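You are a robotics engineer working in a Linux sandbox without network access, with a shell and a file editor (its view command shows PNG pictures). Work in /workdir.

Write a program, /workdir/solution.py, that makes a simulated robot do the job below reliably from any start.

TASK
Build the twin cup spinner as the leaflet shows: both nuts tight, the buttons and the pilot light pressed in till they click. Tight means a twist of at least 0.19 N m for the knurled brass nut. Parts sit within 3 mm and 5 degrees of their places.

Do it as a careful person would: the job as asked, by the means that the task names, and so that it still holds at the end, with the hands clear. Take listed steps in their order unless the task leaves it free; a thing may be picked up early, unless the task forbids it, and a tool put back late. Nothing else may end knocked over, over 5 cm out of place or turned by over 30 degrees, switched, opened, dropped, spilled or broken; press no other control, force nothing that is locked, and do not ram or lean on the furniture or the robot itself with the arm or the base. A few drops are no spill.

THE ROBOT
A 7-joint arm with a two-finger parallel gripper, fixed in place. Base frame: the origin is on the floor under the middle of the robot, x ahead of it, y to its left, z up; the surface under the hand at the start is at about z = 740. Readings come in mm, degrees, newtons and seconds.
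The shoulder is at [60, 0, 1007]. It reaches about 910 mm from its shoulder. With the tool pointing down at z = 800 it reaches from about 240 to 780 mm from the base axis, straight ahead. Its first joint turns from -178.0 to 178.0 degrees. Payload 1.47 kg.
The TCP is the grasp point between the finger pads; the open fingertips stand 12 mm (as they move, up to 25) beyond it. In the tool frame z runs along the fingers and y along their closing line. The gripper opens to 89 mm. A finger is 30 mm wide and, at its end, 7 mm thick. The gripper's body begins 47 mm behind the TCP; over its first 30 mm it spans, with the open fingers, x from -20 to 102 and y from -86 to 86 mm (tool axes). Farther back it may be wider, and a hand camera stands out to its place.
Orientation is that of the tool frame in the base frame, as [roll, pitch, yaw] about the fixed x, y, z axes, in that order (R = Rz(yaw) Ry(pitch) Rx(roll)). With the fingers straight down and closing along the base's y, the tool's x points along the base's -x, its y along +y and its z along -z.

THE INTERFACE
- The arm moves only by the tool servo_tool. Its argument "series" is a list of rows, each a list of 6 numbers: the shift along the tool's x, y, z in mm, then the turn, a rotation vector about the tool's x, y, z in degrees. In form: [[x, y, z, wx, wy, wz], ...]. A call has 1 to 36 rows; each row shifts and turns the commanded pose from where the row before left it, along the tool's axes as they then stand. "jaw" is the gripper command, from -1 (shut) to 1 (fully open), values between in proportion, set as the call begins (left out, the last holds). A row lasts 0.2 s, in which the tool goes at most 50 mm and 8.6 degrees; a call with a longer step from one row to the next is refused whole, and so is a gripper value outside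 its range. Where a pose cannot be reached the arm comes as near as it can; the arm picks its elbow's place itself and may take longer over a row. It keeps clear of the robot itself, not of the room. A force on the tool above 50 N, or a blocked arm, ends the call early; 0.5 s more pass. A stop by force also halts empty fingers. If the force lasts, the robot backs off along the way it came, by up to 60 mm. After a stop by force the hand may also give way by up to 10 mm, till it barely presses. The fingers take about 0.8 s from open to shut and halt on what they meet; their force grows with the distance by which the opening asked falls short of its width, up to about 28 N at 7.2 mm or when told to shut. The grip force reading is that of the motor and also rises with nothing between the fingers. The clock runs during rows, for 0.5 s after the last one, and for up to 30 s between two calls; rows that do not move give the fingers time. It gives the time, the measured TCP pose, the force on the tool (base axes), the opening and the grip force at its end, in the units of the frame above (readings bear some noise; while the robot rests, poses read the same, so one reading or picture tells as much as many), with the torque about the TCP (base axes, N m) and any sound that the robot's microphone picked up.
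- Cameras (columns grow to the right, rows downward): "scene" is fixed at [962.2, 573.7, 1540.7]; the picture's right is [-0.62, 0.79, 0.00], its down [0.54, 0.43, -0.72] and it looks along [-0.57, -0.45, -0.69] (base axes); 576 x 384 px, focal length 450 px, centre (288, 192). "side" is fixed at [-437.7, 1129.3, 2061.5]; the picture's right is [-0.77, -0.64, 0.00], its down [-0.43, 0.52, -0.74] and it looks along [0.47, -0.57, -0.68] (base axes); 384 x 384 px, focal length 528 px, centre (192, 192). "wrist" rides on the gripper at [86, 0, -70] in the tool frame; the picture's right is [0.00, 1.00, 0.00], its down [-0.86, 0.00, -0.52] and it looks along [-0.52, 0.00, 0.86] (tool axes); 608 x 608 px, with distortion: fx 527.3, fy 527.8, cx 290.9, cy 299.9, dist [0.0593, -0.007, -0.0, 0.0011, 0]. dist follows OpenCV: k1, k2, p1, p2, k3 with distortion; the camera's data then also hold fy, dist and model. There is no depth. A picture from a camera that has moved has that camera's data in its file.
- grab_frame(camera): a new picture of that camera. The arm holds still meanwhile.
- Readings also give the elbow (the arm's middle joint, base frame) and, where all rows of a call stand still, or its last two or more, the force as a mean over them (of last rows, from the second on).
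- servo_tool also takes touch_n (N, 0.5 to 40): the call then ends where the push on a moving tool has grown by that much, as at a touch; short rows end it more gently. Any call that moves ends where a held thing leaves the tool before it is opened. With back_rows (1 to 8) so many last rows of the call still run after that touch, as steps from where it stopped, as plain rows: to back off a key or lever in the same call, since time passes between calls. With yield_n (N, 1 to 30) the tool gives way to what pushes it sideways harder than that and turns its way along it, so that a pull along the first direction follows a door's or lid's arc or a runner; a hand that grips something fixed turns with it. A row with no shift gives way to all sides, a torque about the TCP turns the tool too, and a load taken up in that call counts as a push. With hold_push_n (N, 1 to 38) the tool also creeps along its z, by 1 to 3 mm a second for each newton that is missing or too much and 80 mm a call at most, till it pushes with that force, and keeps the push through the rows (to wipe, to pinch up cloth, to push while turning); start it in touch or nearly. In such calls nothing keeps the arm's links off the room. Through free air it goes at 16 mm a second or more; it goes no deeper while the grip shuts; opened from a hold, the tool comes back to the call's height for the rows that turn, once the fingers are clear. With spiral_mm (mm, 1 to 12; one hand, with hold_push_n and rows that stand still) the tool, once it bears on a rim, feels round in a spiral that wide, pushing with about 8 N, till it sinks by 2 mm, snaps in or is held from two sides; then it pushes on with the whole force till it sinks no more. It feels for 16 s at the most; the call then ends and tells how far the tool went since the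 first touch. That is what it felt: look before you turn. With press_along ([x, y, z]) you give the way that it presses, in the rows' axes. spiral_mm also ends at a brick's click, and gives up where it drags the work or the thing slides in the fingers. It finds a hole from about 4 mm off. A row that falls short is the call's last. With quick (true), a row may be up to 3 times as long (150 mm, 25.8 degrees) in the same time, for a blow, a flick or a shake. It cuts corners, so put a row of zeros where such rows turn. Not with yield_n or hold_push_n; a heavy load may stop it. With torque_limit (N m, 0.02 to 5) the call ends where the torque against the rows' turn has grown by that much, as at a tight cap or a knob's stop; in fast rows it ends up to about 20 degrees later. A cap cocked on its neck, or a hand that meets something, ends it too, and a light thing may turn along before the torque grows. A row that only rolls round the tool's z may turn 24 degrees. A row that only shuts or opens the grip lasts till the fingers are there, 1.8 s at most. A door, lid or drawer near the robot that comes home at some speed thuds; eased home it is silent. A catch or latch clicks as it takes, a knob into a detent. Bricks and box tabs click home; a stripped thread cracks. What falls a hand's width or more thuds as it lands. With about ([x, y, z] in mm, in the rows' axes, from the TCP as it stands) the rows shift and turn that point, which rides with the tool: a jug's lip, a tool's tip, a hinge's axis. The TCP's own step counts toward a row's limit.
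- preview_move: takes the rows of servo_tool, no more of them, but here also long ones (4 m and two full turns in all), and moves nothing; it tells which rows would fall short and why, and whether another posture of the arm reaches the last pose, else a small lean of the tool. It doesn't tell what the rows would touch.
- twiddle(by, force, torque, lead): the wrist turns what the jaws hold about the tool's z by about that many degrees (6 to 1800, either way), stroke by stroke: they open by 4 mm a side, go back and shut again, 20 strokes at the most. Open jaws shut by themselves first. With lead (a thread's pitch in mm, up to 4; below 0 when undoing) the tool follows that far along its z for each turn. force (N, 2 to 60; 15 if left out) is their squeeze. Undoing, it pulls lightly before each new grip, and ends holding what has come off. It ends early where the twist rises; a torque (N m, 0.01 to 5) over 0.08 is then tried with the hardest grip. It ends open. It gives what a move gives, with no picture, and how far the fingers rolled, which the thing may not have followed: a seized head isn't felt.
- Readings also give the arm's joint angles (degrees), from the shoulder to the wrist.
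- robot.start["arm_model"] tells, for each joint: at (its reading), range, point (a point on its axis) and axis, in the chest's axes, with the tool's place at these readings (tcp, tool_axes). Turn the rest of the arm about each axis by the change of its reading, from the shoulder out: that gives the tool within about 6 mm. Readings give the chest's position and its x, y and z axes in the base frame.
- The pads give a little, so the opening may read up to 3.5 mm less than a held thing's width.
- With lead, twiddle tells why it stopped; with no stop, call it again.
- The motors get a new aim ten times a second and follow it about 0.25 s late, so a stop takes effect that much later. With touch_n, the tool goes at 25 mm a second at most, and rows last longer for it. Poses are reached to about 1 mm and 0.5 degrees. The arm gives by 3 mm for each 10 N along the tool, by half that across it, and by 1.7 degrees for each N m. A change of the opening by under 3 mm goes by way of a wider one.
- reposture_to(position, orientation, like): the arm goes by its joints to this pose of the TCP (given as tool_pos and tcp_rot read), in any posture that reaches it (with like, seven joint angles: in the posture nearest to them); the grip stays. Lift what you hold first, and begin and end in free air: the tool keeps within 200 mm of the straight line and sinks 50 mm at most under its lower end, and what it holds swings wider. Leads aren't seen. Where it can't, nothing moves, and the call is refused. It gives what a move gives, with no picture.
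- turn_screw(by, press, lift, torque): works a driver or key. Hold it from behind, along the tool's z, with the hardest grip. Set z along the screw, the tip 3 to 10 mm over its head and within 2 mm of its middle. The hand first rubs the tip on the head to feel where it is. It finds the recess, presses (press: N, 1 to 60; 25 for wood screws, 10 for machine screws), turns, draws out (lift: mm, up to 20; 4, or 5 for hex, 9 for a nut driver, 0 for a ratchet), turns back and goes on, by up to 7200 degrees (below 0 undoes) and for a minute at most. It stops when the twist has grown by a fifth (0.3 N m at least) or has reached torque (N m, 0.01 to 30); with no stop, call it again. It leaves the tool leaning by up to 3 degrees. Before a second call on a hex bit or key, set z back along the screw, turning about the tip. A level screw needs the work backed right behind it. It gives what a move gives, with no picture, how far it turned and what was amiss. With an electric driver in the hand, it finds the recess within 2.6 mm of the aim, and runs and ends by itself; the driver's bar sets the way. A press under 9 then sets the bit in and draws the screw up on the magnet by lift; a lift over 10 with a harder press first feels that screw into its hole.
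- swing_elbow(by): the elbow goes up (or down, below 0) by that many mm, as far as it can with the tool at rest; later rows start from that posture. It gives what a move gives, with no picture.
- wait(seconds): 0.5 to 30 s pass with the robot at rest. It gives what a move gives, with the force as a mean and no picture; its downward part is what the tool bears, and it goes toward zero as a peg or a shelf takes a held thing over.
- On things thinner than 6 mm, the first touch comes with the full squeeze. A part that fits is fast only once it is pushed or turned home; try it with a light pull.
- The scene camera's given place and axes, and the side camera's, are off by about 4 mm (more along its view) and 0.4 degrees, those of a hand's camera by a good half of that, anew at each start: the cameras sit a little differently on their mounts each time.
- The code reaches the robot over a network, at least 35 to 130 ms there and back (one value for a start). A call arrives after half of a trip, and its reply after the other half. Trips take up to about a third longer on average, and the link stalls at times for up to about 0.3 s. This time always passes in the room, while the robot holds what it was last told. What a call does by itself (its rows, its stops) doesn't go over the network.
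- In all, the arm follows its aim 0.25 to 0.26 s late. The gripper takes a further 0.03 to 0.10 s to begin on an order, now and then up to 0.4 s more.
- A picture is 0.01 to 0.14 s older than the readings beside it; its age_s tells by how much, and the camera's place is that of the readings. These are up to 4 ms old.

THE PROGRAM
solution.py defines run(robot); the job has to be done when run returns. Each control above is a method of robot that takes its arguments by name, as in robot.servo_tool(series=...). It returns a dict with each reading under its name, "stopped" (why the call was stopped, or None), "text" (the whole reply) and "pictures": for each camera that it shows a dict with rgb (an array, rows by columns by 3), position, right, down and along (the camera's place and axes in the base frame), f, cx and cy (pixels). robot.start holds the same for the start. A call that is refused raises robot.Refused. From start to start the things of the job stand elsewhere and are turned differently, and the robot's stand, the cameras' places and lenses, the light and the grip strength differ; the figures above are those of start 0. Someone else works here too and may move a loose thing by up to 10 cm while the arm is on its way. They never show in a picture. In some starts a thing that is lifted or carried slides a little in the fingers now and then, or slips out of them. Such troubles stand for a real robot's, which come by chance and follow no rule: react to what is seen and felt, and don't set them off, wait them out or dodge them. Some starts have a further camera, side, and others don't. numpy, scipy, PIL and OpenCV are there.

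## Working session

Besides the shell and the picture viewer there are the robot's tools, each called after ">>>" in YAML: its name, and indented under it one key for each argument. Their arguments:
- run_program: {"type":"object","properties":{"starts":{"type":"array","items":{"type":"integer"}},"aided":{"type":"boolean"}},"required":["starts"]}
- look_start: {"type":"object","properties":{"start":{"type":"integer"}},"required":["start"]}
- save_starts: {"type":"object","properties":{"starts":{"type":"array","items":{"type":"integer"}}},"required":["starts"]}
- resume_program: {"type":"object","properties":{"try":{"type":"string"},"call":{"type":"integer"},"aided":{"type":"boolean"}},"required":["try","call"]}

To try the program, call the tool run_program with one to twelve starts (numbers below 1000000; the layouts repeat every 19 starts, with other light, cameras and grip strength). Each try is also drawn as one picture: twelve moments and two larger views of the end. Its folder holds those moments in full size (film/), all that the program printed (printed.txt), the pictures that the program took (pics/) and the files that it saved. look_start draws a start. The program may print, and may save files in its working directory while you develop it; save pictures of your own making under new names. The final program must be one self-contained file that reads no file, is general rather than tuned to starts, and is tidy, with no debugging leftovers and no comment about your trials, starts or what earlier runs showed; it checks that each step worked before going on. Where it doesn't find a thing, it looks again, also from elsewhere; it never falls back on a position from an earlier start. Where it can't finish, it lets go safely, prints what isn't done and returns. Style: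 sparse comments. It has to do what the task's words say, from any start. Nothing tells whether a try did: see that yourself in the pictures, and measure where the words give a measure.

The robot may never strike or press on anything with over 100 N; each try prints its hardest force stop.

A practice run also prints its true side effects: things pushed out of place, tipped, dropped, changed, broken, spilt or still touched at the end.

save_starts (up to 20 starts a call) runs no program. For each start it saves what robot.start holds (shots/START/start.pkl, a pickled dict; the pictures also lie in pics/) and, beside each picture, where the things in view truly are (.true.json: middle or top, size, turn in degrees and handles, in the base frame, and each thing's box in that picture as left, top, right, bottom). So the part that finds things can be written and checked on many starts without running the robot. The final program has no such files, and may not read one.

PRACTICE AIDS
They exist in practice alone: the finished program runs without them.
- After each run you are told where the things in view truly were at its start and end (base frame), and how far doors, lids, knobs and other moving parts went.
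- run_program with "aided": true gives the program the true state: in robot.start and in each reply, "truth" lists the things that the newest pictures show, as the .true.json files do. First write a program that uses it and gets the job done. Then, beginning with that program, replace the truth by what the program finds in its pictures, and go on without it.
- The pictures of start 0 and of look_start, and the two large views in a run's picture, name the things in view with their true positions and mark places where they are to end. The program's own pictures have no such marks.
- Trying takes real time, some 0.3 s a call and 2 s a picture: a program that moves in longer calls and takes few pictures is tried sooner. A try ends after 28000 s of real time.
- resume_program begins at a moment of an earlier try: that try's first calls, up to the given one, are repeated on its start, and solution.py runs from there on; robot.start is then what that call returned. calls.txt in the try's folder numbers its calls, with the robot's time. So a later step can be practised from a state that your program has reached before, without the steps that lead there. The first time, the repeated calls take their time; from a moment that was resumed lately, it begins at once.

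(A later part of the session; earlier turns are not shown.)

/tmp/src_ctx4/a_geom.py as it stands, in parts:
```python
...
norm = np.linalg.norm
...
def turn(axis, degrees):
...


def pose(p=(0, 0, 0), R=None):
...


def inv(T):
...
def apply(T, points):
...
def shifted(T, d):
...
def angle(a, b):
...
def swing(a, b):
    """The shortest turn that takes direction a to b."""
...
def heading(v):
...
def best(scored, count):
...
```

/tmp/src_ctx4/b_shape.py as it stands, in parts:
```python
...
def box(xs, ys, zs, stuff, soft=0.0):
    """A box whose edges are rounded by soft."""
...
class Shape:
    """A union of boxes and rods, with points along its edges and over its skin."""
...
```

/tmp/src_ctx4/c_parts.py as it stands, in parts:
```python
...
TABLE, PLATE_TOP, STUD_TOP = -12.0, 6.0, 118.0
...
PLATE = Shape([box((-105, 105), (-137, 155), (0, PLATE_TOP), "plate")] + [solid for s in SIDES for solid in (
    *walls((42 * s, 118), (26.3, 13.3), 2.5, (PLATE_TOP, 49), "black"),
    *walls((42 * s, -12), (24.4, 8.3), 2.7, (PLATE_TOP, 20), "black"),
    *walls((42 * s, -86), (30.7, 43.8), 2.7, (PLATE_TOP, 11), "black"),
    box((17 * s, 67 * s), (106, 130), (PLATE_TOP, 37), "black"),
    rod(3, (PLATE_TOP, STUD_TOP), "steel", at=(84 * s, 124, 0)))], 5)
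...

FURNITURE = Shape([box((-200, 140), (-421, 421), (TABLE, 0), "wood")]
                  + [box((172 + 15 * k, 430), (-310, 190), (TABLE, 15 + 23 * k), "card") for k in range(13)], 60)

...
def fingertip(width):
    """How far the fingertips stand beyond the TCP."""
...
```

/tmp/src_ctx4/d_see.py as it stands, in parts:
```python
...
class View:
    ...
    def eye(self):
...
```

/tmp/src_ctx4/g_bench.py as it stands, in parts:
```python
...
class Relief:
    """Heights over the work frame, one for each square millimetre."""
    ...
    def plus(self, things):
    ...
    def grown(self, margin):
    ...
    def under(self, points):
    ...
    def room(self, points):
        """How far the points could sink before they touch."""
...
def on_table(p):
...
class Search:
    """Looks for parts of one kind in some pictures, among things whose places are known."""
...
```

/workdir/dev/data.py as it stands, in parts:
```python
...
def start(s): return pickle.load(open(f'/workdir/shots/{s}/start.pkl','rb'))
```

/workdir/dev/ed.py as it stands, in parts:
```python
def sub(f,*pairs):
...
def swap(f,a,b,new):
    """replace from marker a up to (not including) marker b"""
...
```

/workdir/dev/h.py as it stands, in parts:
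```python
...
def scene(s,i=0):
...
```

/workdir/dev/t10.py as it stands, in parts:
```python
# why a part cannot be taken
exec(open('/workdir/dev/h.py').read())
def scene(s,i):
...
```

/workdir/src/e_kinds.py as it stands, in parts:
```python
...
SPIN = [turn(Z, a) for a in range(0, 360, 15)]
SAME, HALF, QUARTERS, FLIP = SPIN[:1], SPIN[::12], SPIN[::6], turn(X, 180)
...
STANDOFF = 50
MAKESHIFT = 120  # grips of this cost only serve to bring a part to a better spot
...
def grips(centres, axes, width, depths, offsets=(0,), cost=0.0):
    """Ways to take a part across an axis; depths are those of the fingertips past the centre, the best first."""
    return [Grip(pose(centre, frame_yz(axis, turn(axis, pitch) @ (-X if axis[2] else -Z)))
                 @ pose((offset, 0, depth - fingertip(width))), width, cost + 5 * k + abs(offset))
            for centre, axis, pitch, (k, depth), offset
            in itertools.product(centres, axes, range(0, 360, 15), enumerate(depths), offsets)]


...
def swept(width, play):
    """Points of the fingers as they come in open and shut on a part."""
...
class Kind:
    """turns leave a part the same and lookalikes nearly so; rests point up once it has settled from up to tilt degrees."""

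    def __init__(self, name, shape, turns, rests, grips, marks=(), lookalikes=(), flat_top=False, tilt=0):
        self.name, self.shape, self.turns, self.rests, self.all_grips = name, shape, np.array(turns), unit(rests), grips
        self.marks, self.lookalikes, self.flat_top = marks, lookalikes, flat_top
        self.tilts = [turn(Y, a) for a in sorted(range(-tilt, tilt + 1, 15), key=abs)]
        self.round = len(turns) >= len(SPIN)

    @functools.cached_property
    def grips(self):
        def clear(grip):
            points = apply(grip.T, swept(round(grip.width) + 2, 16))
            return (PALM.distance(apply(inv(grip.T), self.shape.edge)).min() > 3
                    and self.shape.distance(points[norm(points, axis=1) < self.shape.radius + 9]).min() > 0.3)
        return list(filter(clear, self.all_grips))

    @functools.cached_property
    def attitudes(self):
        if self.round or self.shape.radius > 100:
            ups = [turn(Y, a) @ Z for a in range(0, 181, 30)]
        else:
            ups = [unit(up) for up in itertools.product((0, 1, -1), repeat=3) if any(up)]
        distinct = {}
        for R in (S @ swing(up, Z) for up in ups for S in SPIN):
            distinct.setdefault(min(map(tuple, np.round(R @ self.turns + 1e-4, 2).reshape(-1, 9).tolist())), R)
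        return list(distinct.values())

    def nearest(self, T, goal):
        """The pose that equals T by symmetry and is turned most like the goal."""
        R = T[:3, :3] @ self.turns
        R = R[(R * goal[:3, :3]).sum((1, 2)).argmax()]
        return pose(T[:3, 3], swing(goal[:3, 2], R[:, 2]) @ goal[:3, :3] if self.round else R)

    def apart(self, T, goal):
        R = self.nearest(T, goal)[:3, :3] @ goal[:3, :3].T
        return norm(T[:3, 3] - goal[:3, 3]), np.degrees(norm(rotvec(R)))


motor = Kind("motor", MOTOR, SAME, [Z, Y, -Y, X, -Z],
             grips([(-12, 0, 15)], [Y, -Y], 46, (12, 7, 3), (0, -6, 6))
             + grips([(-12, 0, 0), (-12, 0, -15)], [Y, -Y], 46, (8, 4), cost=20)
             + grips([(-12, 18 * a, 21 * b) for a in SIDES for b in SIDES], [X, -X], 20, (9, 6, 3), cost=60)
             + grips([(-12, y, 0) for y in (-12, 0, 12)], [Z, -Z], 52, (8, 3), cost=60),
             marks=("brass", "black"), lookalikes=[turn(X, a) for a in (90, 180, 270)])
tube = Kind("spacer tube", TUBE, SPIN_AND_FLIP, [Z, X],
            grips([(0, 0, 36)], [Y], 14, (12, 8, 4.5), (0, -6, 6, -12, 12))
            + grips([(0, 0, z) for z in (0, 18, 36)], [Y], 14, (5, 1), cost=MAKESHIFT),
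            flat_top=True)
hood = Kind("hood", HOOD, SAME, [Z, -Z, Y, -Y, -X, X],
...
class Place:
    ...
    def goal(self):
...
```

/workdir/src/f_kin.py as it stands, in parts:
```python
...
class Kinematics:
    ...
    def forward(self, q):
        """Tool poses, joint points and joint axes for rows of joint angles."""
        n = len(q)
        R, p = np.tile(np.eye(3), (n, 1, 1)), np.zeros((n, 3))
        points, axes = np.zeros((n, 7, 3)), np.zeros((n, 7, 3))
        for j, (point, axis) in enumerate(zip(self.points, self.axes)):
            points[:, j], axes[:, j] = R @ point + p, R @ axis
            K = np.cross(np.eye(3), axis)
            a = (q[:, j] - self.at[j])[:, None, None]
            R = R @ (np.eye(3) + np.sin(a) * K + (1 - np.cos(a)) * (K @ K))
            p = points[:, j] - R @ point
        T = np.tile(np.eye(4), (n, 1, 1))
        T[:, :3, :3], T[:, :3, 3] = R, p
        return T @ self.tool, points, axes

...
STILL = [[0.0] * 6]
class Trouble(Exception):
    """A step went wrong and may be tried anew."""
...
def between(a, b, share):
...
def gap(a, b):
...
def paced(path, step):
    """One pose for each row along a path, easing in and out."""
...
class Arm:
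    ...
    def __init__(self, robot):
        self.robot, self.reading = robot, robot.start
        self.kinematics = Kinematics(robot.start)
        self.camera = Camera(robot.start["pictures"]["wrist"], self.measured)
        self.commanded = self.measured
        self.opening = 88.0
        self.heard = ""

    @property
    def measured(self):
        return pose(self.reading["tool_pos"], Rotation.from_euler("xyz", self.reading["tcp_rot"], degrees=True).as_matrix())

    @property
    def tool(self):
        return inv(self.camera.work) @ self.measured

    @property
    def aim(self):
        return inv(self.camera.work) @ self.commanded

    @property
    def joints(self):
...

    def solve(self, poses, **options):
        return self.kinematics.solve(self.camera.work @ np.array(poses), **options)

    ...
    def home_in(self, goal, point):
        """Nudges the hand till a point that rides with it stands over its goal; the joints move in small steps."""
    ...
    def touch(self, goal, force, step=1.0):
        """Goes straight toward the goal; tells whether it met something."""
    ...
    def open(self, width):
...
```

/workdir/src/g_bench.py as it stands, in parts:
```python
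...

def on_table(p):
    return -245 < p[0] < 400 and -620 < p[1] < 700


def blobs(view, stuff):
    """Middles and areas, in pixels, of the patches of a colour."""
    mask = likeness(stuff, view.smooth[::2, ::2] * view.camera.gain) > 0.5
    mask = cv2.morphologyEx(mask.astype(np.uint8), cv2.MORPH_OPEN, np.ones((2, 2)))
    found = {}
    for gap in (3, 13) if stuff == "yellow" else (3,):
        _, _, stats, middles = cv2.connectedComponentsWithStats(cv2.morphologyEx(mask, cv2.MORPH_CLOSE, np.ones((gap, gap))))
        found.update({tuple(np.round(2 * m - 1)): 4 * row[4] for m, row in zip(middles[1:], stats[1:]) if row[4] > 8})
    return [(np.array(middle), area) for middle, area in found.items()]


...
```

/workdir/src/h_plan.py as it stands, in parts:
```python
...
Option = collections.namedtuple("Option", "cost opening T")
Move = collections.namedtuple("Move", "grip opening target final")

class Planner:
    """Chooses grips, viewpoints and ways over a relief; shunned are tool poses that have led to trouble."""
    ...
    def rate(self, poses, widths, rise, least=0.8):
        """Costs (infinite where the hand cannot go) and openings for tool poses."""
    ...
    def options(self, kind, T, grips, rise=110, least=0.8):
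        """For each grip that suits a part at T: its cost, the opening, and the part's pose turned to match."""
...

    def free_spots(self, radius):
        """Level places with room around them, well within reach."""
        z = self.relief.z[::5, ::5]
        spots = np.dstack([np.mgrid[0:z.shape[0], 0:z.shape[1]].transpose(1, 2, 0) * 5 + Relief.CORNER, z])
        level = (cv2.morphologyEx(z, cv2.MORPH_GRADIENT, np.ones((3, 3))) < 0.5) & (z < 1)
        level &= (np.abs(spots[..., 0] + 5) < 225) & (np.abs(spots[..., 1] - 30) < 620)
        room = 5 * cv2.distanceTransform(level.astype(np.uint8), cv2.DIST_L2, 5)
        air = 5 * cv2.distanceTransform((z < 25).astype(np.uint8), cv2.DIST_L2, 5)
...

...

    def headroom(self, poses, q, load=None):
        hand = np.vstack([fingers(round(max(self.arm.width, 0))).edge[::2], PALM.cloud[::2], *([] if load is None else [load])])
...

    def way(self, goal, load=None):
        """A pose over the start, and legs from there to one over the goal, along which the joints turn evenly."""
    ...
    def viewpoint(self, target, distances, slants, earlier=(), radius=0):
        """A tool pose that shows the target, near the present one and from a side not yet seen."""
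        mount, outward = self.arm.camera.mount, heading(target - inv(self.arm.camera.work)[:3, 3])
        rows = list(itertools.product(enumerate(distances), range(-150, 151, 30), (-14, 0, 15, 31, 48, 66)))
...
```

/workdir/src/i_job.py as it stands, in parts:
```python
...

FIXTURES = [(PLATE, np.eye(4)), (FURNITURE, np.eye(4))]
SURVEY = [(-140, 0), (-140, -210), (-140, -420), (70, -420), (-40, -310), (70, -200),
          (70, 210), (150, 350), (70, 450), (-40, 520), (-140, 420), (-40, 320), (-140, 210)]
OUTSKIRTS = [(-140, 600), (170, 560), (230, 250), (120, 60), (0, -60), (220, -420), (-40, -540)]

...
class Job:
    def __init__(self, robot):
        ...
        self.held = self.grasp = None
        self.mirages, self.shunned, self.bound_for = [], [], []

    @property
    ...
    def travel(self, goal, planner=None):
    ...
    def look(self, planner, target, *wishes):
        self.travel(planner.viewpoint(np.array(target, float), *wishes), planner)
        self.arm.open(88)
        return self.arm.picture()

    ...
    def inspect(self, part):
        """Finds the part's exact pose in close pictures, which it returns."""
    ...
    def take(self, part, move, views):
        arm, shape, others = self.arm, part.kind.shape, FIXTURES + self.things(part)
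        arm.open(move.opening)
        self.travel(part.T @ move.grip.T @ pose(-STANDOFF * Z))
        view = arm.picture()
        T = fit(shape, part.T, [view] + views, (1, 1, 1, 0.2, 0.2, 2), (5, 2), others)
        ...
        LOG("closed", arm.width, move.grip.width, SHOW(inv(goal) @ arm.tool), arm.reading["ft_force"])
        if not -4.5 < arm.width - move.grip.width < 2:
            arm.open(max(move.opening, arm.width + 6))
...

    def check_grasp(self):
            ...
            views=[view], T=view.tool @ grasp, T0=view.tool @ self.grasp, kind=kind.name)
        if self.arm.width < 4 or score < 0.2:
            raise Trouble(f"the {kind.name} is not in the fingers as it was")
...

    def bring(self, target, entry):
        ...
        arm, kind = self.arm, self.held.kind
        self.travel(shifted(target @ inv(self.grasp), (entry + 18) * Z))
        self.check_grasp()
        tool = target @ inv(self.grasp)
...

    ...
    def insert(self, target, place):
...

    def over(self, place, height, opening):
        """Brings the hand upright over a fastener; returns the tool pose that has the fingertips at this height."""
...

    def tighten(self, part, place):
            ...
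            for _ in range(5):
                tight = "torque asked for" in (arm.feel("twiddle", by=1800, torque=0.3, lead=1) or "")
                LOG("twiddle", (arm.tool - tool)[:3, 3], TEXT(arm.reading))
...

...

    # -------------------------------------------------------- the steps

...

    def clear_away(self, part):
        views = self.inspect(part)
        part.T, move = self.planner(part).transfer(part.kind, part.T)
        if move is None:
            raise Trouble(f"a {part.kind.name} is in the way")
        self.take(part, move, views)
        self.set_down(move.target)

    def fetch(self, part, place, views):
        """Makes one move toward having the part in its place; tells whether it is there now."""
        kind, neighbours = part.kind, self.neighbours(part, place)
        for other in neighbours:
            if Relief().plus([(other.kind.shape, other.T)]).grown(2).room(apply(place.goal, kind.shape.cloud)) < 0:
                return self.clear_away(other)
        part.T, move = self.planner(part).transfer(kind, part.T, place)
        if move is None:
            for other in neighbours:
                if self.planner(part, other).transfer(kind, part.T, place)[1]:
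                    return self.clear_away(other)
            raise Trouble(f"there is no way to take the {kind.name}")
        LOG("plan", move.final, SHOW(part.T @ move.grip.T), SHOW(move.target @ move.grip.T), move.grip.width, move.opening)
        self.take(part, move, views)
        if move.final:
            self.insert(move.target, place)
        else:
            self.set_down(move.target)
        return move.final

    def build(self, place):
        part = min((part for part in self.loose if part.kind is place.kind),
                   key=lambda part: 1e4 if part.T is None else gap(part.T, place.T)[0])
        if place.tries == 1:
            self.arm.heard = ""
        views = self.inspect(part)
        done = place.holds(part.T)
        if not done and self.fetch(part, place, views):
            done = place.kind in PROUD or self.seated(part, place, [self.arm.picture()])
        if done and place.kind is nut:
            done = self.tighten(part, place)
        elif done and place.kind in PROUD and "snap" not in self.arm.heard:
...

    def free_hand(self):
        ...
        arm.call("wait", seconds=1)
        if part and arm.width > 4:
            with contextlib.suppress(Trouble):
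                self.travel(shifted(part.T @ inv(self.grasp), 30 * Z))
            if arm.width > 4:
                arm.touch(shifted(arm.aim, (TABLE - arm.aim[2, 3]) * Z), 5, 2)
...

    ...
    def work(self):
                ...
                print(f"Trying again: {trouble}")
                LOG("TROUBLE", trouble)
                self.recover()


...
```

View /tmp/a.png

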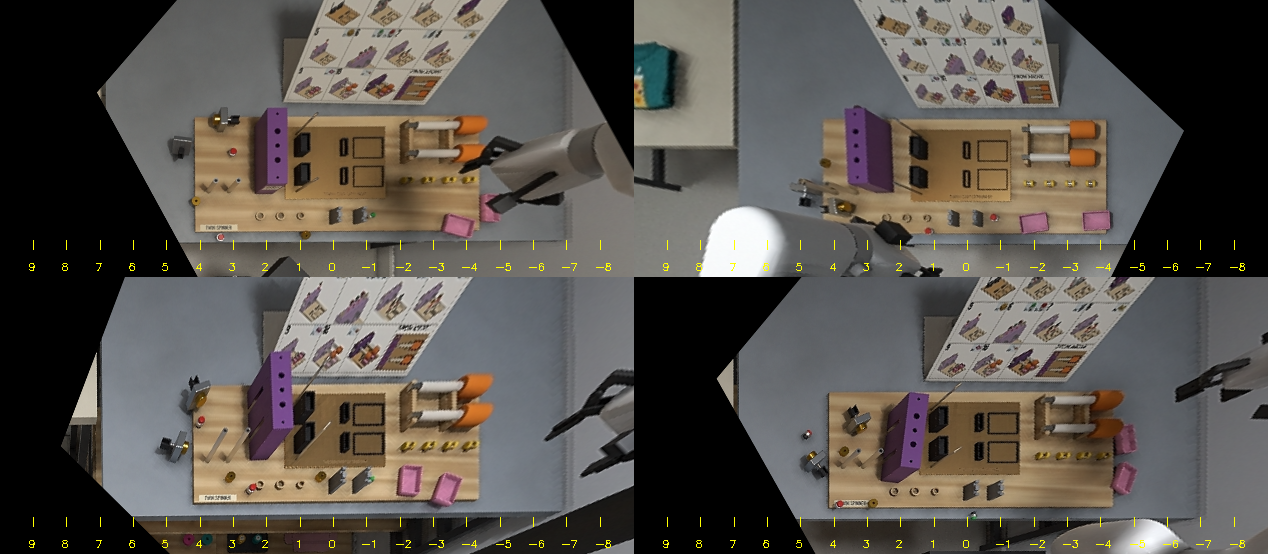

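```bash
cd /workdir && export OMP_NUM_THREADS=1 OPENBLAS_NUM_THREADS=1 && python3 - <<'E'
exec(open('dev/ed.py').read())
sub('c_parts.py','''FURNITURE = Shape([box((-200, 140), (-421, 421), (TABLE, 0), "wood")]
''','''FURNITURE = Shape([box((-200, 140), (-421, 421), (TABLE, 0), "wood"), box((-450, 430), (-750, -690), (TABLE, 700), "wall")]
''')
swap('g_bench.py','def on_table(p):','def blobs','''def on_table(p, margin=-12):
    return (np.abs(p[..., 0] - 84) < 316 - margin) & (np.abs(p[..., 1]) < 685 - margin)


''')
sub('e_kinds.py','''[Z, -Z], 52, (8, 3), cost=60),''','''[Z, -Z], 52, (8, 3), cost=60)
             + grips([(-30, 0, 4)], [turn(X, a) @ Y for a in range(0, 360, 30)], 27, (5,), (-10, 10), cost=MAKESHIFT),''',
"(-X if axis[2] else -Z)","(-X if abs(axis[2]) > 0.1 else -Z)")
sub('f_kin.py','''    @property
    def joints(self):''','''    @property
    def shoulder(self):
        return apply(inv(self.camera.work), self.kinematics.points[0])

    @property
    def joints(self):''')
swap('h_plan.py','    def free_spots','    def headroom','''    @functools.cached_property
    def leeway(self):
        """How far level ground reaches around each place."""
        z = self.relief.z
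        level = (cv2.morphologyEx(z, cv2.MORPH_GRADIENT, np.ones((3, 3))) < 0.5) & (z < 1)
        level &= on_table(np.dstack(np.indices(z.shape)) + Relief.CORNER, 0)
        return Relief(cv2.distanceTransform(level.astype(np.uint8), cv2.DIST_L2, 5))

    def free_spots(self, radius, away):
        """Level places with room around them, well within reach."""
        spots = np.mgrid[-200:220:5, -620:620:5, 0:1].reshape(3, -1).T.astype(float)
        spots[:, 2], room = self.relief.under(spots), self.leeway.under(spots)
        air = Relief(cv2.distanceTransform((self.relief.z < 25).astype(np.uint8), cv2.DIST_L2, 5)).under(spots)
        reach = norm((spots - self.arm.shoulder)[:, :2], axis=1)
        score = np.minimum(room, radius + 60) + 0.6 * np.minimum(air, 140) - 0.3 * np.abs(reach - 490)
        score[(room < min(radius, 30) + 8) | (norm(spots - away, axis=1) < 170)] = -np.inf
        for _ in range(8):
            if score.max() > -np.inf:
                spot = spots[score.argmax()]
                yield spot
                score[norm(spots - spot, axis=1) < 80] = -np.inf

    @staticmethod
    def usable(kind, up, grips):
        """The grips that suit a part lying on open ground with this side up."""
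        ups = up @ kind.turns
        floor = (kind.shape.cloud @ up).min()

        def suits(grip):
            x, y, z, height = (ups @ grip.T[:3]).T
            palm = height - 47 * z + np.minimum(104 * x, -22 * x) - 86 * np.abs(y)
            tips = height + fingertip(grip.width) * z - 15 * np.abs(x) - (grip.width / 2 + 10) * np.abs(y)
            return np.any((z < -0.48) & (palm > floor + 4) & (tips > floor + 0.3))
        return {key: grip for key, grip in grips.items() if suits(grip)}

    def staging(self, kind, up, tilt, takes, onward, away):
        """A move to a free spot, where the part settles from a tilt with this side up, ready for an onward grip."""
        grips = self.usable(kind, tilt @ up, {key: kind.grips[key] for key in takes})
        grips = {key: grips[key] for key in best([(-takes[key].cost - grips[key].cost, key) for key in grips], 12)}
        onward, R = self.usable(kind, up, onward), swing(up, Z) @ tilt.T
        cloud = kind.shape.cloud @ R.T
        sink = (cloud[:, 2].min() - (kind.shape.cloud @ up).min()) * Z
        for spot in self.free_spots(norm(cloud[:, :2], axis=1).max(), away) if grips else ():
            moves, rated = [], []
            for S in SAME if kind.round and abs(R[2, 2]) > 0.99 else SPIN[::2]:
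                if self.leeway.under(spot + cloud @ S.T).min() > 7:
                    target = pose(spot - cloud[:, 2].min() * Z, S @ R)
                    puts = self.options(kind, target, grips, least=0.3)
                    costs = {key: takes[key].cost + puts[key].cost + grips[key].cost for key in puts}
                    moves += [(costs[key], key, puts[key].T, shifted(target @ pose(R=tilt), sink))
                              for key in sorted(costs, key=costs.get)[:1]]
            for cost, key, target, settled in sorted(moves, key=lambda row: row[0]):
                if len(rated) < 4:
                    further = [option.cost + onward[k].cost for k, option in self.options(kind, settled, onward).items()]
                    rated += [(-cost - min(further), (key, target))] if further else []
            if rated:
                return best(rated, 1)[0]
        return None

    def transfer(self, kind, T, place=None):
        """The next move that brings a part nearer to its place, or else out of the way."""
        def move(key, target, final):
            return Move(takes[key].T, every[key], takes[key].opening, target, final)

        onward = every = dict(enumerate(kind.grips))
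        takes = self.options(kind, T, every)
        if place and takes:
            fitting = {key: grip for key, grip in every.items()
                       if grip.cost < MAKESHIFT and (kind is not nut or grip.T[2, 2] < -0.9 and grip.cost < 6)}
            puts = self.options(kind, place.goal, fitting, place.entry + 45, least=0.3)
            for key in best([(-takes[key].cost - puts[key].cost - every[key].cost, key) for key in takes if key in puts], 1):
                return move(key, puts[key].T, True)
            onward = {key: every[key] for key in puts}
        rests = list(kind.rests)
        while rests and onward and takes:
            nearer = [up for up in rests if self.usable(kind, up, onward)]
            for tilt, up in itertools.product(kind.tilts, nearer):
                staged = self.staging(kind, up, tilt, takes, onward, np.inf if place else T[:3, 3])
                if staged:
                    return move(*staged, False)
            rests = [up for up in rests if not any(up is done for done in nearer)]
            onward = {key: grip for tilt, up in itertools.product(kind.tilts, nearer)
                      for key, grip in self.usable(kind, tilt @ up, every).items()}
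        return None

    def shoves(self, kind, T):
        """Strokes of the shut fingers against a part, each with where it should slide to, the most promising first."""
        cloud = kind.shape.cloud @ T[:3, :3].T
        spread = np.mean(norm(cloud[:, :2], axis=1) ** 2)
        beside = Planner(self.arm, self.relief.plus([(kind.shape, T)]), self.shunned)
        shares, found = (0, -0.75, 0.75) if kind.shape.radius > 30 else (0,), []
        for S, share, length in itertools.product(SPIN[::2], shares, (30, 40 + kind.shape.radius / 2)):
            ahead, aside, _ = (cloud @ S).T
            offset = share * (aside.max() if share > 0 else -aside.min())
            contact = T[:3, 3] + S @ (ahead[np.abs(aside - offset) < 10].min(), offset, 0)
            moved = T
            for _ in range(5):
                lever = np.cross(Z, apply(moved @ inv(T), contact) - moved[:3, 3])
                spin = length / 5 * lever @ S[:, 0] / (spread + lever @ lever)
                moved = pose(moved[:3, 3] + length / 5 * S[:, 0] - spin * lever, turn(Z, np.degrees(spin)) @ moved[:3, :3])
            if not on_table(moved[:3, 3], 25) or self.relief.room(apply(moved, kind.shape.cloud)) < -1.5:
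                continue
            for facing in HALF:
                stroke = np.array([pose(contact + (s - 15) * S[:, 0], S @ facing @ FLIP) for s in np.linspace(-12, length, 5)])
                stroke[:, 2, 3] += 2 - min(self.easy.room(apply(at, swept(0, 6))) for at in stroke)
                cost = self.rate(stroke, np.zeros(5), STANDOFF)[0].max() + beside.rate(stroke[:1], np.zeros(1), STANDOFF)[0][0]
                if cost < np.inf and stroke[0, 2, 3] - fingertip(0) < T[2, 3] + cloud[:, 2].max() - 4:
                    reach = norm((moved[:3, 3] - self.arm.shoulder)[:2])
                    found.append((self.leeway.under(moved[:3, 3]) - cost - 0.3 * abs(reach - 490), (stroke[[0, -1]], moved)))
        return best(found, 40)

''')
sub('h_plan.py','"grip opening target final"','"start grip opening target final"',"heading(target - inv(self.arm.camera.work)[:3, 3])","heading(target - self.arm.shoulder)")
swap('i_job.py','    def over(self','    # -------------------------------------------------------- the steps','''    def push(self, part, stroke):
        arm = self.arm
        self.latest = stroke[0]
        arm.open(0)
        self.travel(shifted(stroke[0], STANDOFF * Z))
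        if arm.touch(stroke[0], 6, 5) or arm.touch(stroke[1], 12, 5):
            raise Trouble(f"the {part.kind.name} could not be pushed")
        arm.move(between(*stroke, 1 - 8 / gap(*stroke)[0]), 5)
        arm.move(shifted(arm.aim, STANDOFF * Z), 10)

    def over(self, place, height, opening, edge=0):
        """Brings the hand over a fastener, leaning only if it is far; returns the pose with the fingertips at this height."""
        arm, point = self.arm, np.r_[place.goal[:2, 3], height]
        outward = pose(point, turn(Z, heading(point - arm.shoulder)))
        tool = outward @ pose(fingertip(opening) * Z, FLIP)
        if not arm.solve([shifted(tool, 40 * Z)])[1][0]:
            tool = outward @ pose(R=turn(Y, -15) @ FLIP) @ pose((edge, 0, -fingertip(opening)))
        arm.open(opening)
        self.travel(shifted(tool, 35 * Z))
        arm.move(shifted(tool, 12 * Z))
        arm.home_in(shifted(tool, 12 * Z), apply(inv(tool), point))
        return tool

    def twiddle(self):
        arm = self.arm
        for _ in range(5):
            stopped = arm.feel("twiddle", by=1800, torque=TIGHT, lead=PITCH)
            LOG("twiddle", arm.tool[:3, 3], TEXT(arm.reading))
            if stopped:
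                return "torque asked for" in stopped
        return False

    def wind(self, centre):
        """Turns a nut with the leaning hand, which swings about the stud."""
        arm, stroke = self.arm, 96
        tool = arm.tool
        down, about = -tool[2, :3], apply(inv(tool), centre).tolist()
        back = [pose(centre, turn(Z, a)) @ pose(-centre) @ tool for a in np.linspace(-stroke / 2, stroke / 2, 9)]
        for k in range(32):
            arm.open(34)
            arm.follow([shifted(T, -k * stroke / 360 * PITCH * Z) for T in back[1 if k else 4:]], 28)
            arm.open(0)
            stopped = arm.feel("servo_tool", series=[[*(4 / 360 * PITCH * down), *(4 * down)]] * (stroke // 4), about=about, torque_limit=TIGHT)
            LOG("wind", k, arm.tool[:3, 3], TEXT(arm.reading))
            if stopped:
                return True
        return False

    def tighten(self, part, place):
        arm = self.arm
        tool = self.over(place, part.T[2, 3] - 1.5, 36)
        arm.touch(tool, 6, 3)
        arm.open(0)
        tight = False
        if abs(arm.width - 24) < 3:
            arm.feel("servo_tool", series=STILL * 5, hold_push_n=6, press_along=(-tool[2, :3]).tolist())
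            LOG("nut", (arm.tool - tool)[:3, 3], part.T[2, 3] - place.T[2, 3])
            tight = self.twiddle() if tool[2, 2] < -0.99 else self.wind(place.T[:3, 3])
        part.T = shifted(place.T, max(0, part.T[2, 3] - place.T[2, 3] + arm.tool[2, 3] - tool[2, 3]) * Z)
        arm.open(38)
        arm.move(shifted(arm.aim, 40 * Z), 10)
        return tight and part.T[2, 3] - place.T[2, 3] < 2.5

    def press(self, part, place):
        """Presses on the cap with shut fingers till it clicks."""
        arm = self.arm
        tool = self.over(place, place.T[2, 3] + 10, 0, 14)
        for force in (16, 24, 34):
            if "snap" not in arm.heard:
                arm.touch(shifted(tool, -14 * Z), force)
                LOG("press", force, (arm.tool - tool)[:3, 3], TEXT(arm.reading))
                arm.move(shifted(tool, 6 * Z), 5)
        arm.move(shifted(tool, 40 * Z), 10)
        part.T = place.goal
        return "snap" in arm.heard

''')
swap('i_job.py','    def clear_away','    def build','''    def clear_away(self, part):
        views = self.inspect(part)
        move = self.planner(part).transfer(part.kind, part.T)
        if move is None:
            return self.shove(part, None)
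        self.take(part, move, views)
        self.set_down(move.target)

    def shove(self, part, place):
        """Pushes a part that cannot be taken to where it can."""
        planner = self.planner(part)
        shoves = planner.shoves(part.kind, part.T)
        if not shoves:
            raise Trouble(f"there is no way to take the {part.kind.name}")
        stroke, moved = next((shove for shove in shoves if planner.transfer(part.kind, shove[1], place)), shoves[0])
        LOG("shove", SHOW(stroke[0]), SHOW(stroke[1]), SHOW(moved))
        self.push(part, stroke)
        part.T = moved

    def fetch(self, part, place, views):
        """Makes one move toward having the part in its place; tells whether it is there now."""
        kind, neighbours = part.kind, self.neighbours(part, place)
        for other in neighbours:
            if Relief().plus([(other.kind.shape, other.T)]).grown(2).room(apply(place.goal, kind.shape.cloud)) < 0:
                return self.clear_away(other)
        move = self.planner(part).transfer(kind, part.T, place)
        if move is None:
            for others in [[other] for other in neighbours] + [neighbours[:2], neighbours]:
                if others and self.planner(part, *others).transfer(kind, part.T, place):
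                    return self.clear_away(others[0])
            return self.shove(part, place)
        self.take(part, move, views)
        if move.final:
            self.insert(move.target, place)
        else:
            self.set_down(move.target)
        return move.final

''')
sub('i_job.py','''        arm.open(move.opening)
        self.travel(part.T @ move.grip.T @ pose(-STANDOFF * Z))
''','''        part.T, self.latest = move.start, move.start @ move.grip.T
        LOG("plan", part.kind.name, move.final, SHOW(self.latest), SHOW(move.target @ move.grip.T), move.grip.width, move.opening, move.grip.cost)
        arm.open(move.opening)
        self.travel(self.latest @ pose(-STANDOFF * Z))
''',"        self.mirages, self.shunned, self.bound_for = [], [], []\n","        self.mirages, self.shunned, self.latest = [], [], np.eye(4)\n",
'''        self.travel(planner.viewpoint(np.array(target, float), *wishes), planner)
''','''        self.latest = planner.viewpoint(np.array(target, float), *wishes)
        self.travel(self.latest, planner)
''','''        self.travel(shifted(target @ inv(self.grasp), (entry + 18) * Z))
''','''        self.latest = target @ inv(self.grasp)
        self.travel(shifted(self.latest, (entry + 18) * Z))
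''','''                LOG("TROUBLE", trouble)
''','''                LOG("TROUBLE", trouble)
                self.shunned.append(self.latest)
''',"if self.arm.width < 4 or","if not self.arm.holding or","if part and arm.width > 4:","if part and arm.holding:","            if arm.width > 4:","            if arm.holding:",
"if not -4.5 < arm.width - move.grip.width < 2:","if not (arm.holding and -4.5 < arm.width - move.grip.width < 2):",
"OUTSKIRTS = [","TIGHT, PITCH = 0.3, 1.0  # the nuts' twist in N m, and their thread\nOUTSKIRTS = [")
s=open('src/i_job.py').read(); l="TIGHT, PITCH = 0.3, 1.0  # the nuts' twist in N m, and their thread\n"; s=s.replace(l,'').replace("FIXTURES = [(PLATE",l+"FIXTURES = [(PLATE"); open('src/i_job.py','w').write(s)
sub('f_kin.py','''    def solve(self, poses''','''    @property
    def holding(self):
        return self.width > 1.2

    def solve(self, poses''')
E
cat > dev/t5.py <<'E'
# dry run of the whole job with a kinematic robot and perfect sight
exec(open('/workdir/dev/h.py').read())
def LOG(*a,**k): pass
def SHOW(T): return 0
def TEXT(T): return 0
BASE=Relief().plus(FIXTURES)
def snap(part):
    k,T=part.kind,part.T
    if k in(pan,post,hood,nut) and T[2,2]<-.5: T=T@pose(R=FLIP)
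    up=max((k.rests@k.turns).reshape(-1,3),key=lambda up:T[2,:3]@up)
    if angle(T[:3,:3]@up,Z)<(10 if k.shape.radius<40 else 3):
        T=pose(T[:3,3],swing(T[:3,:3]@up,Z)@T[:3,:3]); r=BASE.room(apply(T,k.shape.cloud))
        if abs(r)<4 or k is nut: T=shifted(T,-r*Z)
    part.T=T
def settle(part):
    k,T=part.kind,part.T; ups=(k.rests@k.turns).reshape(-1,3)
    if k is pan and T[2,2]**2>.1: ups=[Z,-Z]
    up=max(ups,key=lambda up:T[2,:3]@up)
    T=pose(T[:3,3],swing(T[:3,:3]@up,Z)@T[:3,:3]); part.T=shifted(T,-BASE.room(apply(T,k.shape.cloud))*Z)
fit=lambda shape,T,*a,**k:T
agreement=lambda *a,**k:1.
in_fingers=lambda kind,g,v:(g,1.)
Search.__init__=lambda s,*a:None
Search.settle=lambda s,T:(T,1.,99)
def mock(job):
    job.notes=[]; arm=job.arm; K=arm.kinematics; arm.reading=dict(arm.reading,stopped=None)
    def put(T,q):
        arm.commanded=T; arm.reading.update({'tool_pos':T[:3,3],'tcp_rot':Rotation.from_matrix(T[:3,:3]).as_euler('xyz',degrees=True),'joint angles':np.degrees(q)})
    T=arm.camera.work@pose((-60,0,300),FLIP); put(T,K.solve([T])[0][0])
    def follow(path,step,**o):
        for T in paced([arm.aim,*path],40):
            T=arm.camera.work@T; q,r=K.solve([T],seed=arm.joints,spare=0)
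            if gap(K.forward(q)[0][0],T)[0]>3: job.notes.append('SHORT%s'%np.degrees(q[0]).round()); job.odd=True; raise Trouble('short')
            put(T,q[0])
        return False
    def reposture(g): put(arm.camera.work@g,arm.solve([g])[0][0])
    def open_(w): arm.opening=w; arm.reading['width']=w or job.w
    def feel(c,**k):
        if 'about' in k: job.notes.append('WIND'); job.odd=True
        return 'torque asked for'
    arm.follow,arm.reposture,arm.open,arm.feel,arm.call=follow,reposture,open_,feel,lambda *a,**k:None
    arm.picture=lambda:types.SimpleNamespace(eye=(arm.tool@arm.camera.mount)[:3,3],tool=arm.tool)
    def take(part,m,views):
        job.cur=part; job.w=m.grip.width; job.notes.append('%s(%s w%d+%d c%d lean %d>%d up %d)'%(part.kind.name.split()[-1],'F' if m.final else '%d,%d'%tuple(m.target[:2,3]),m.grip.width,m.opening-m.grip.width,m.grip.cost,angle((m.start@m.grip.T)[:3,2],-Z)+.5,angle((m.target@m.grip.T)[:3,2],-Z)+.5,angle(m.target[:3,2],Z)+.5))
        job.odd|= m.grip.cost>100 or len(job.notes)>2; Job.take(job,part,m,views)
    def set_down(T): Job.set_down(job,T); settle(job.cur)
    def push(part,stroke): job.notes.append('SHOVE'); job.odd=True; job.w=0; Job.push(job,part,stroke)
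    def press(part,place): job.w=0; Job.press(job,part,place); return True
    job.take,job.set_down,job.push,job.press=take,set_down,push,press
    job.lower=lambda tool:arm.move(tool) or 0
def solve(job,place,tries=7):
    job.notes.clear(); job.odd=False; t=time.time()
    part=min((p for p in job.loose if p.kind is place.kind),key=lambda p:gap(p.T,place.T)[0]); T=part.T
    for n in range(tries):
        try: job.build(place)
        except Trouble as e:
            job.notes.append('<%s>'%e); job.odd=True; job.shunned.append(job.latest); job.held=None
            if 'no way to take' in str(e): break
        if place.part: break
    ok=bool(place.part)
    if not ok: part.T=place.T; place.part=part
    return ok,'%s %s %s tilt %d: %s %ds'%('  ' if ok else '**',part.kind.name,T[:3,3].round().astype(int),angle(T[:3,2],Z),' '.join(job.notes),time.time()-t)
def prepared(s,i=0):
    job=scene(s,i)[0]; mock(job); ref=scene(0)[0]
    for p,r in list(zip(job.parts,ref.parts))[i:]:
        if p.T is None or p.kind in (roller,post): p.T=r.T
        snap(p)
    return job
if 't5' in sys.argv[0]:
  for s in map(int,sys.argv[1:]):
    job=prepared(s); print(s)
    for place in job.places:
        ok,txt=solve(job,place)
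        if job.odd or not ok: print(txt,flush=True)
E
(python3 dev/t5.py 0 1 2 3 4 5 6 7 8 9 > /tmp/o1 2>&1 & python3 dev/t5.py 10 11 12 13 14 15 16 17 18 > /tmp/o2 2>&1; wait); cat /tmp/o1 /tmp/o2 | cut -c1-420
```

```text
0
Traceback (most recent call last):
  File "/workdir/dev/t5.py", line 73, in <module>
    ok,txt=solve(job,place)
           ~~~~~^^^^^^^^^^^
  File "/workdir/dev/t5.py", line 55, in solve
    try: job.build(place)
         ~~~~~~~~~^^^^^^^
  File "/workdir/src/i_job.py", line 400, in build
    if not done and self.fetch(part, place, views):
                    ~~~~~~~~~~^^^^^^^^^^^^^^^^^^^^
  File "/workdir/src/i_job.py", line 386, in fetch
    self.take(part, move, views)
    ~~~~~~~~~^^^^^^^^^^^^^^^^^^^
  File "/workdir/dev/t5.py", line 45, in take
    job.odd|= m.grip.cost>100 or len(job.notes)>2; Job.take(job,part,m,views)
                                                   ~~~~~~~~^^^^^^^^^^^^^^^^^^
  File "/workdir/src/i_job.py", line 217, in take
    self.check_grasp()
    ~~~~~~~~~~~~~~~~^^
  File "/workdir/src/i_job.py", line 222, in check_grasp
    LOG("inhand", SHOW(grasp @ inv(self.grasp))[3:], (grasp - self.grasp)[:3, 3], score, self.arm.width,
                  ~~~~~~~~~~~~~~~~~~~~~~~~~~~~~^^^^
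TypeError: 'int' object is not subscriptable
10
Traceback (most recent call last):
  File "/workdir/dev/t5.py", line 73, in <module>
    ok,txt=solve(job,place)
           ~~~~~^^^^^^^^^^^
  File "/workdir/dev/t5.py", line 55, in solve
    try: job.build(place)
         ~~~~~~~~~^^^^^^^
  File "/workdir/src/i_job.py", line 400, in build
    if not done and self.fetch(part, place, views):
                    ~~~~~~~~~~^^^^^^^^^^^^^^^^^^^^
  File "/workdir/src/i_job.py", line 384, in fetch
    return self.clear_away(others[0])
           ~~~~~~~~~~~~~~~^^^^^^^^^^^
  File "/workdir/src/i_job.py", line 360, in clear_away
    self.take(part, move, views)
    ~~~~~~~~~^^^^^^^^^^^^^^^^^^^
  File "/workdir/dev/t5.py", line 45, in take
    job.odd|= m.grip.cost>100 or len(job.notes)>2; Job.take(job,part,m,views)
                                                   ~~~~~~~~^^^^^^^^^^^^^^^^^^
  File "/workdir/src/i_job.py", line 217, in take
    self.check_grasp()
    ~~~~~~~~~~~~~~~~^^
  File "/workdir/src/i_job.py", line 222, in check_grasp
    LOG("inhand", SHOW(grasp @ inv(self.grasp))[3:], (grasp - self.grasp)[:3, 3], score, self.arm.width,
                  ~~~~~~~~~~~~~~~~~~~~~~~~~~~~~^^^^
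TypeError: 'int' object is not subscriptable
```

```bash
cd /workdir && export OMP_NUM_THREADS=1 OPENBLAS_NUM_THREADS=1 && sed -i 's/^def SHOW(T): return 0/def SHOW(T): return []/' dev/t5.py && (python3 dev/t5.py 0 1 2 3 4 5 6 7 8 9 > /tmp/o1 2>&1 & python3 dev/t5.py 10 11 12 13 14 15 16 17 18 > /tmp/o2 2>&1; wait); cat /tmp/o1 /tmp/o2 | grep -v '^ *[~^]*$' | cut -c1-420
```

```text
0
1
** motor [-135 -340   26] tilt 180: motor(-135,520 w46+18 c10 lean 30>60 up 90) motor(F w46+18 c6 lean 30>60 up 0) <there is no free way> motor(F w46+18 c6 lean 30>60 up 0) <there is no free way> motor(F w46+18 c6 lean 30>60 up 0) <there is no free way> motor(F w46+18 c6 lean 30>60 up 0) <there is no free way> motor(F w46+18 c6 lean 30>60 up 0) <there is no free way> motor(F w46+18 c6 lean 30>60 up 0) <there is no fr
2
3
   nut [152 314   0] tilt 89: nut(-130,-345 w25+10 c15 lean 21>15 up 90) nut(-160,-495 w25+18 c10 lean 28>60 up 0) <there is no free way> nut(-160,-495 w25+18 c10 lean 28>60 up 0) nut(-130,-345 w25+18 c130 lean 21>60 up 15) nut(F w25+18 c0 lean 0>0 up 0) 8s
4
5
6
** motor [185 282  14] tilt 0: hood(-60,-550 w53+18 c0 lean 15>15 up 0) <there is no free way> hood(-60,-550 w53+18 c0 lean 15>15 up 0) motor(F w46+18 c16 lean 60>60 up 0) <there is no free way> motor(F w46+18 c16 lean 60>60 up 0) <there is no free way> motor(F w46+18 c16 lean 60>60 up 0) <there is no free way> motor(F w46+18 c16 lean 60>60 up 0) <there is no free way> motor(F w46+18 c16 lean 60>60 up 0) <there is no
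7
8
   pilot light [-224   -9   -4] tilt 90: light(-160,-540 w17+18 c0 lean 0>0 up 90) light(-160,-535 w17+18 c9 lean 60>15 up 15) <there is no free way> light(-160,-535 w17+18 c9 lean 60>15 up 15) light(F w17+18 c0 lean 0>0 up 0) <there is no free way> light(F w17+18 c0 lean 0>0 up 0) 13s
   button [ 14 485  -1] tilt 61: button(-160,-540 w21+18 c5 lean 13>60 up 0) <there is no free way> button(F w21+18 c0 lean 0>0 up 0) <there is no free way> button(F w21+18 c0 lean 0>0 up 0) 6s
9
** pilot light [-131  128   11] tilt 0: light(-165,-490 w17+18 c5 lean 15>15 up 0) <there is no free way> <there is no free way> <there is no free way> <there is no free way> <there is no free way> <there is no free way> 3s
** button [-215  162   -5] tilt 11: <there is no free way> <there is no free way> <there is no free way> <there is no free way> <there is no free way> <there is no free way> <there is no free way> 0s
** button [ 95 406  11] tilt 0: <there is no free way> <there is no free way> <there is no free way> <there is no free way> <there is no free way> <there is no free way> <there is no free way> 0s
** roller post [-160   20   23] tilt 0: <there is no free way> <there is no free way> <there is no free way> <there is no free way> <there is no free way> <there is no free way> <there is no free way> 0s
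** roller post [-160  -50   23] tilt 0: <there is no free way> <there is no free way> <there is no free way> <there is no free way> <there is no free way> <there is no free way> <there is no free way> 0s
** roller [ -55 -195   14] tilt 90: <there is no free way> <there is no free way> <there is no free way> <there is no free way> <there is no free way> <there is no free way> <there is no free way> 0s
** roller [ -55 -255   14] tilt 89: <there is no free way> <there is no free way> <there is no free way> <there is no free way> <there is no free way> <there is no free way> <there is no free way> 0s
** roller [ -55 -315   14] tilt 89: <there is no free way> <there is no free way> <there is no free way> <there is no free way> <there is no free way> <there is no free way> <there is no free way> 0s
** roller [ -55 -375   14] tilt 89: <there is no free way> <there is no free way> <there is no free way> <there is no free way> <there is no free way> <there is no free way> <there is no free way> 0s
** drip pan [-175 -216    8] tilt 0: <there is no free way> <there is no free way> <there is no free way> <there is no free way> <there is no free way> <there is no free way> <there is no free way> 0s
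** drip pan [-140 -340    8] tilt 0: <there is no free way> <there is no free way> <there is no free way> <there is no free way> <there is no free way> <there is no free way> <there is no free way> 0s
** foam arm [  15 -285   30] tilt 89: <there is no free way> <there is no free way> <there is no free way> <there is no free way> <there is no free way> <there is no free way> <there is no free way> 0s
** foam arm [  95 -286   30] tilt 89: <there is no free way> <there is no free way> <there is no free way> <there is no free way> <there is no free way> <there is no free way> <there is no free way> 0s
10
   motor [188 299  14] tilt 0: hood(-100,-550 w53+18 c0 lean 15>15 up 0) <there is no free way> hood(-100,-550 w53+18 c0 lean 15>15 up 0) <there is no free way> hood(-100,-550 w53+18 c0 lean 15>15 up 0) <there is no free way> hood(-100,-550 w53+18 c0 lean 30>30 up 0) motor(-130,540 w27+10 c130 lean 30>30 up 0) motor(40,260 w46+18 c10 lean 15>15 up 0) motor(F w20+18 c70 lean 0>0 up 0) 11s
   nut [ 93 430  -1] tilt 50: nut(-140,300 w25+18 c135 lean 26>60 up 0) nut(F w25+18 c0 lean 0>0 up 0) 3s
11
   motor [-106  452   14] tilt 180: motor(-130,-225 w20+18 c60 lean 60>30 up 90) motor(-130,-225 w20+18 c60 lean 60>30 up 0) motor(F w46+18 c16 lean 30>30 up 0) 1s
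   nut [148 297   3] tilt 0: nut(-130,-225 w25+18 c10 lean 45>45 up 0) nut(F w25+18 c5 lean 15>15 up 0) WIND 3s
12
13
** hood [173 340  46] tilt 5: hood(-100,-550 w53+18 c120 lean 55>60 up 0) <there is no free way> hood(-100,-550 w53+18 c120 lean 55>60 up 0) <there is no free way> hood(-100,-550 w53+18 c120 lean 55>60 up 0) <there is no free way> hood(-100,-550 w53+18 c120 lean 55>60 up 0) <there is no free way> hood(-100,-550 w53+18 c120 lean 55>60 up 0) <there is no free way> hood(-100,-550 w53+18 c120 lean 55>60 up 0) <there is n
14
** motor [ 94 422  26] tilt 0: motor(-130,-525 w46+18 c6 lean 30>30 up 0) motor(-130,525 w46+18 c0 lean 15>15 up 0) motor(F w20+18 c65 lean 15>15 up 0) <there is no free way> motor(F w20+18 c65 lean 15>15 up 0) <there is no free way> motor(F w20+18 c65 lean 15>15 up 0) <there is no free way> motor(F w20+18 c65 lean 15>15 up 0) <there is no free way> motor(F w20+18 c65 lean 15>15 up 0) <there is no free way> 3s
** motor [-130  525   14] tilt 0: motor(F w20+18 c65 lean 15>15 up 0) <there is no free way> motor(F w20+18 c65 lean 15>15 up 0) <there is no free way> motor(F w20+18 c65 lean 15>15 up 0) <there is no free way> motor(F w20+18 c65 lean 15>15 up 0) <there is no free way> motor(F w20+18 c65 lean 15>15 up 0) <there is no free way> motor(F w20+18 c65 lean 15>15 up 0) <there is no free way> motor(F w20+18 c65 lean 15>15 up
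   nut [-137   55    7] tilt 0: nut(-160,495 w25+18 c5 lean 0>0 up 0) nut(F w25+18 c5 lean 15>15 up 0) WIND 3s
15
16
** hood [-116  507   15] tilt 90: SHOVE SHOVE SHOVE SHOVE SHOVE SHOVE SHOVE 21s
17
   motor [161 328  20] tilt 18: motor(-130,-285 w20+18 c60 lean 27>45 up 0) motor(-130,-550 w46+18 c0 lean 15>15 up 0) motor(F w46+18 c16 lean 30>30 up 0) 1s
   motor [-130 -550   14] tilt 0: motor(F w46+18 c16 lean 15>15 up 0) <there is no free way> <there is no free way> motor(F w46+18 c16 lean 15>15 up 0) <there is no free way> motor(F w20+18 c70 lean 0>0 up 0) 1s
   button [-185  468   -2] tilt 180: button(-130,-285 w21+18 c9 lean 60>15 up 105) button(-130,-285 w21+18 c130 lean 60>30 up 0) button(F w21+18 c0 lean 0>0 up 0) 8s
18
```

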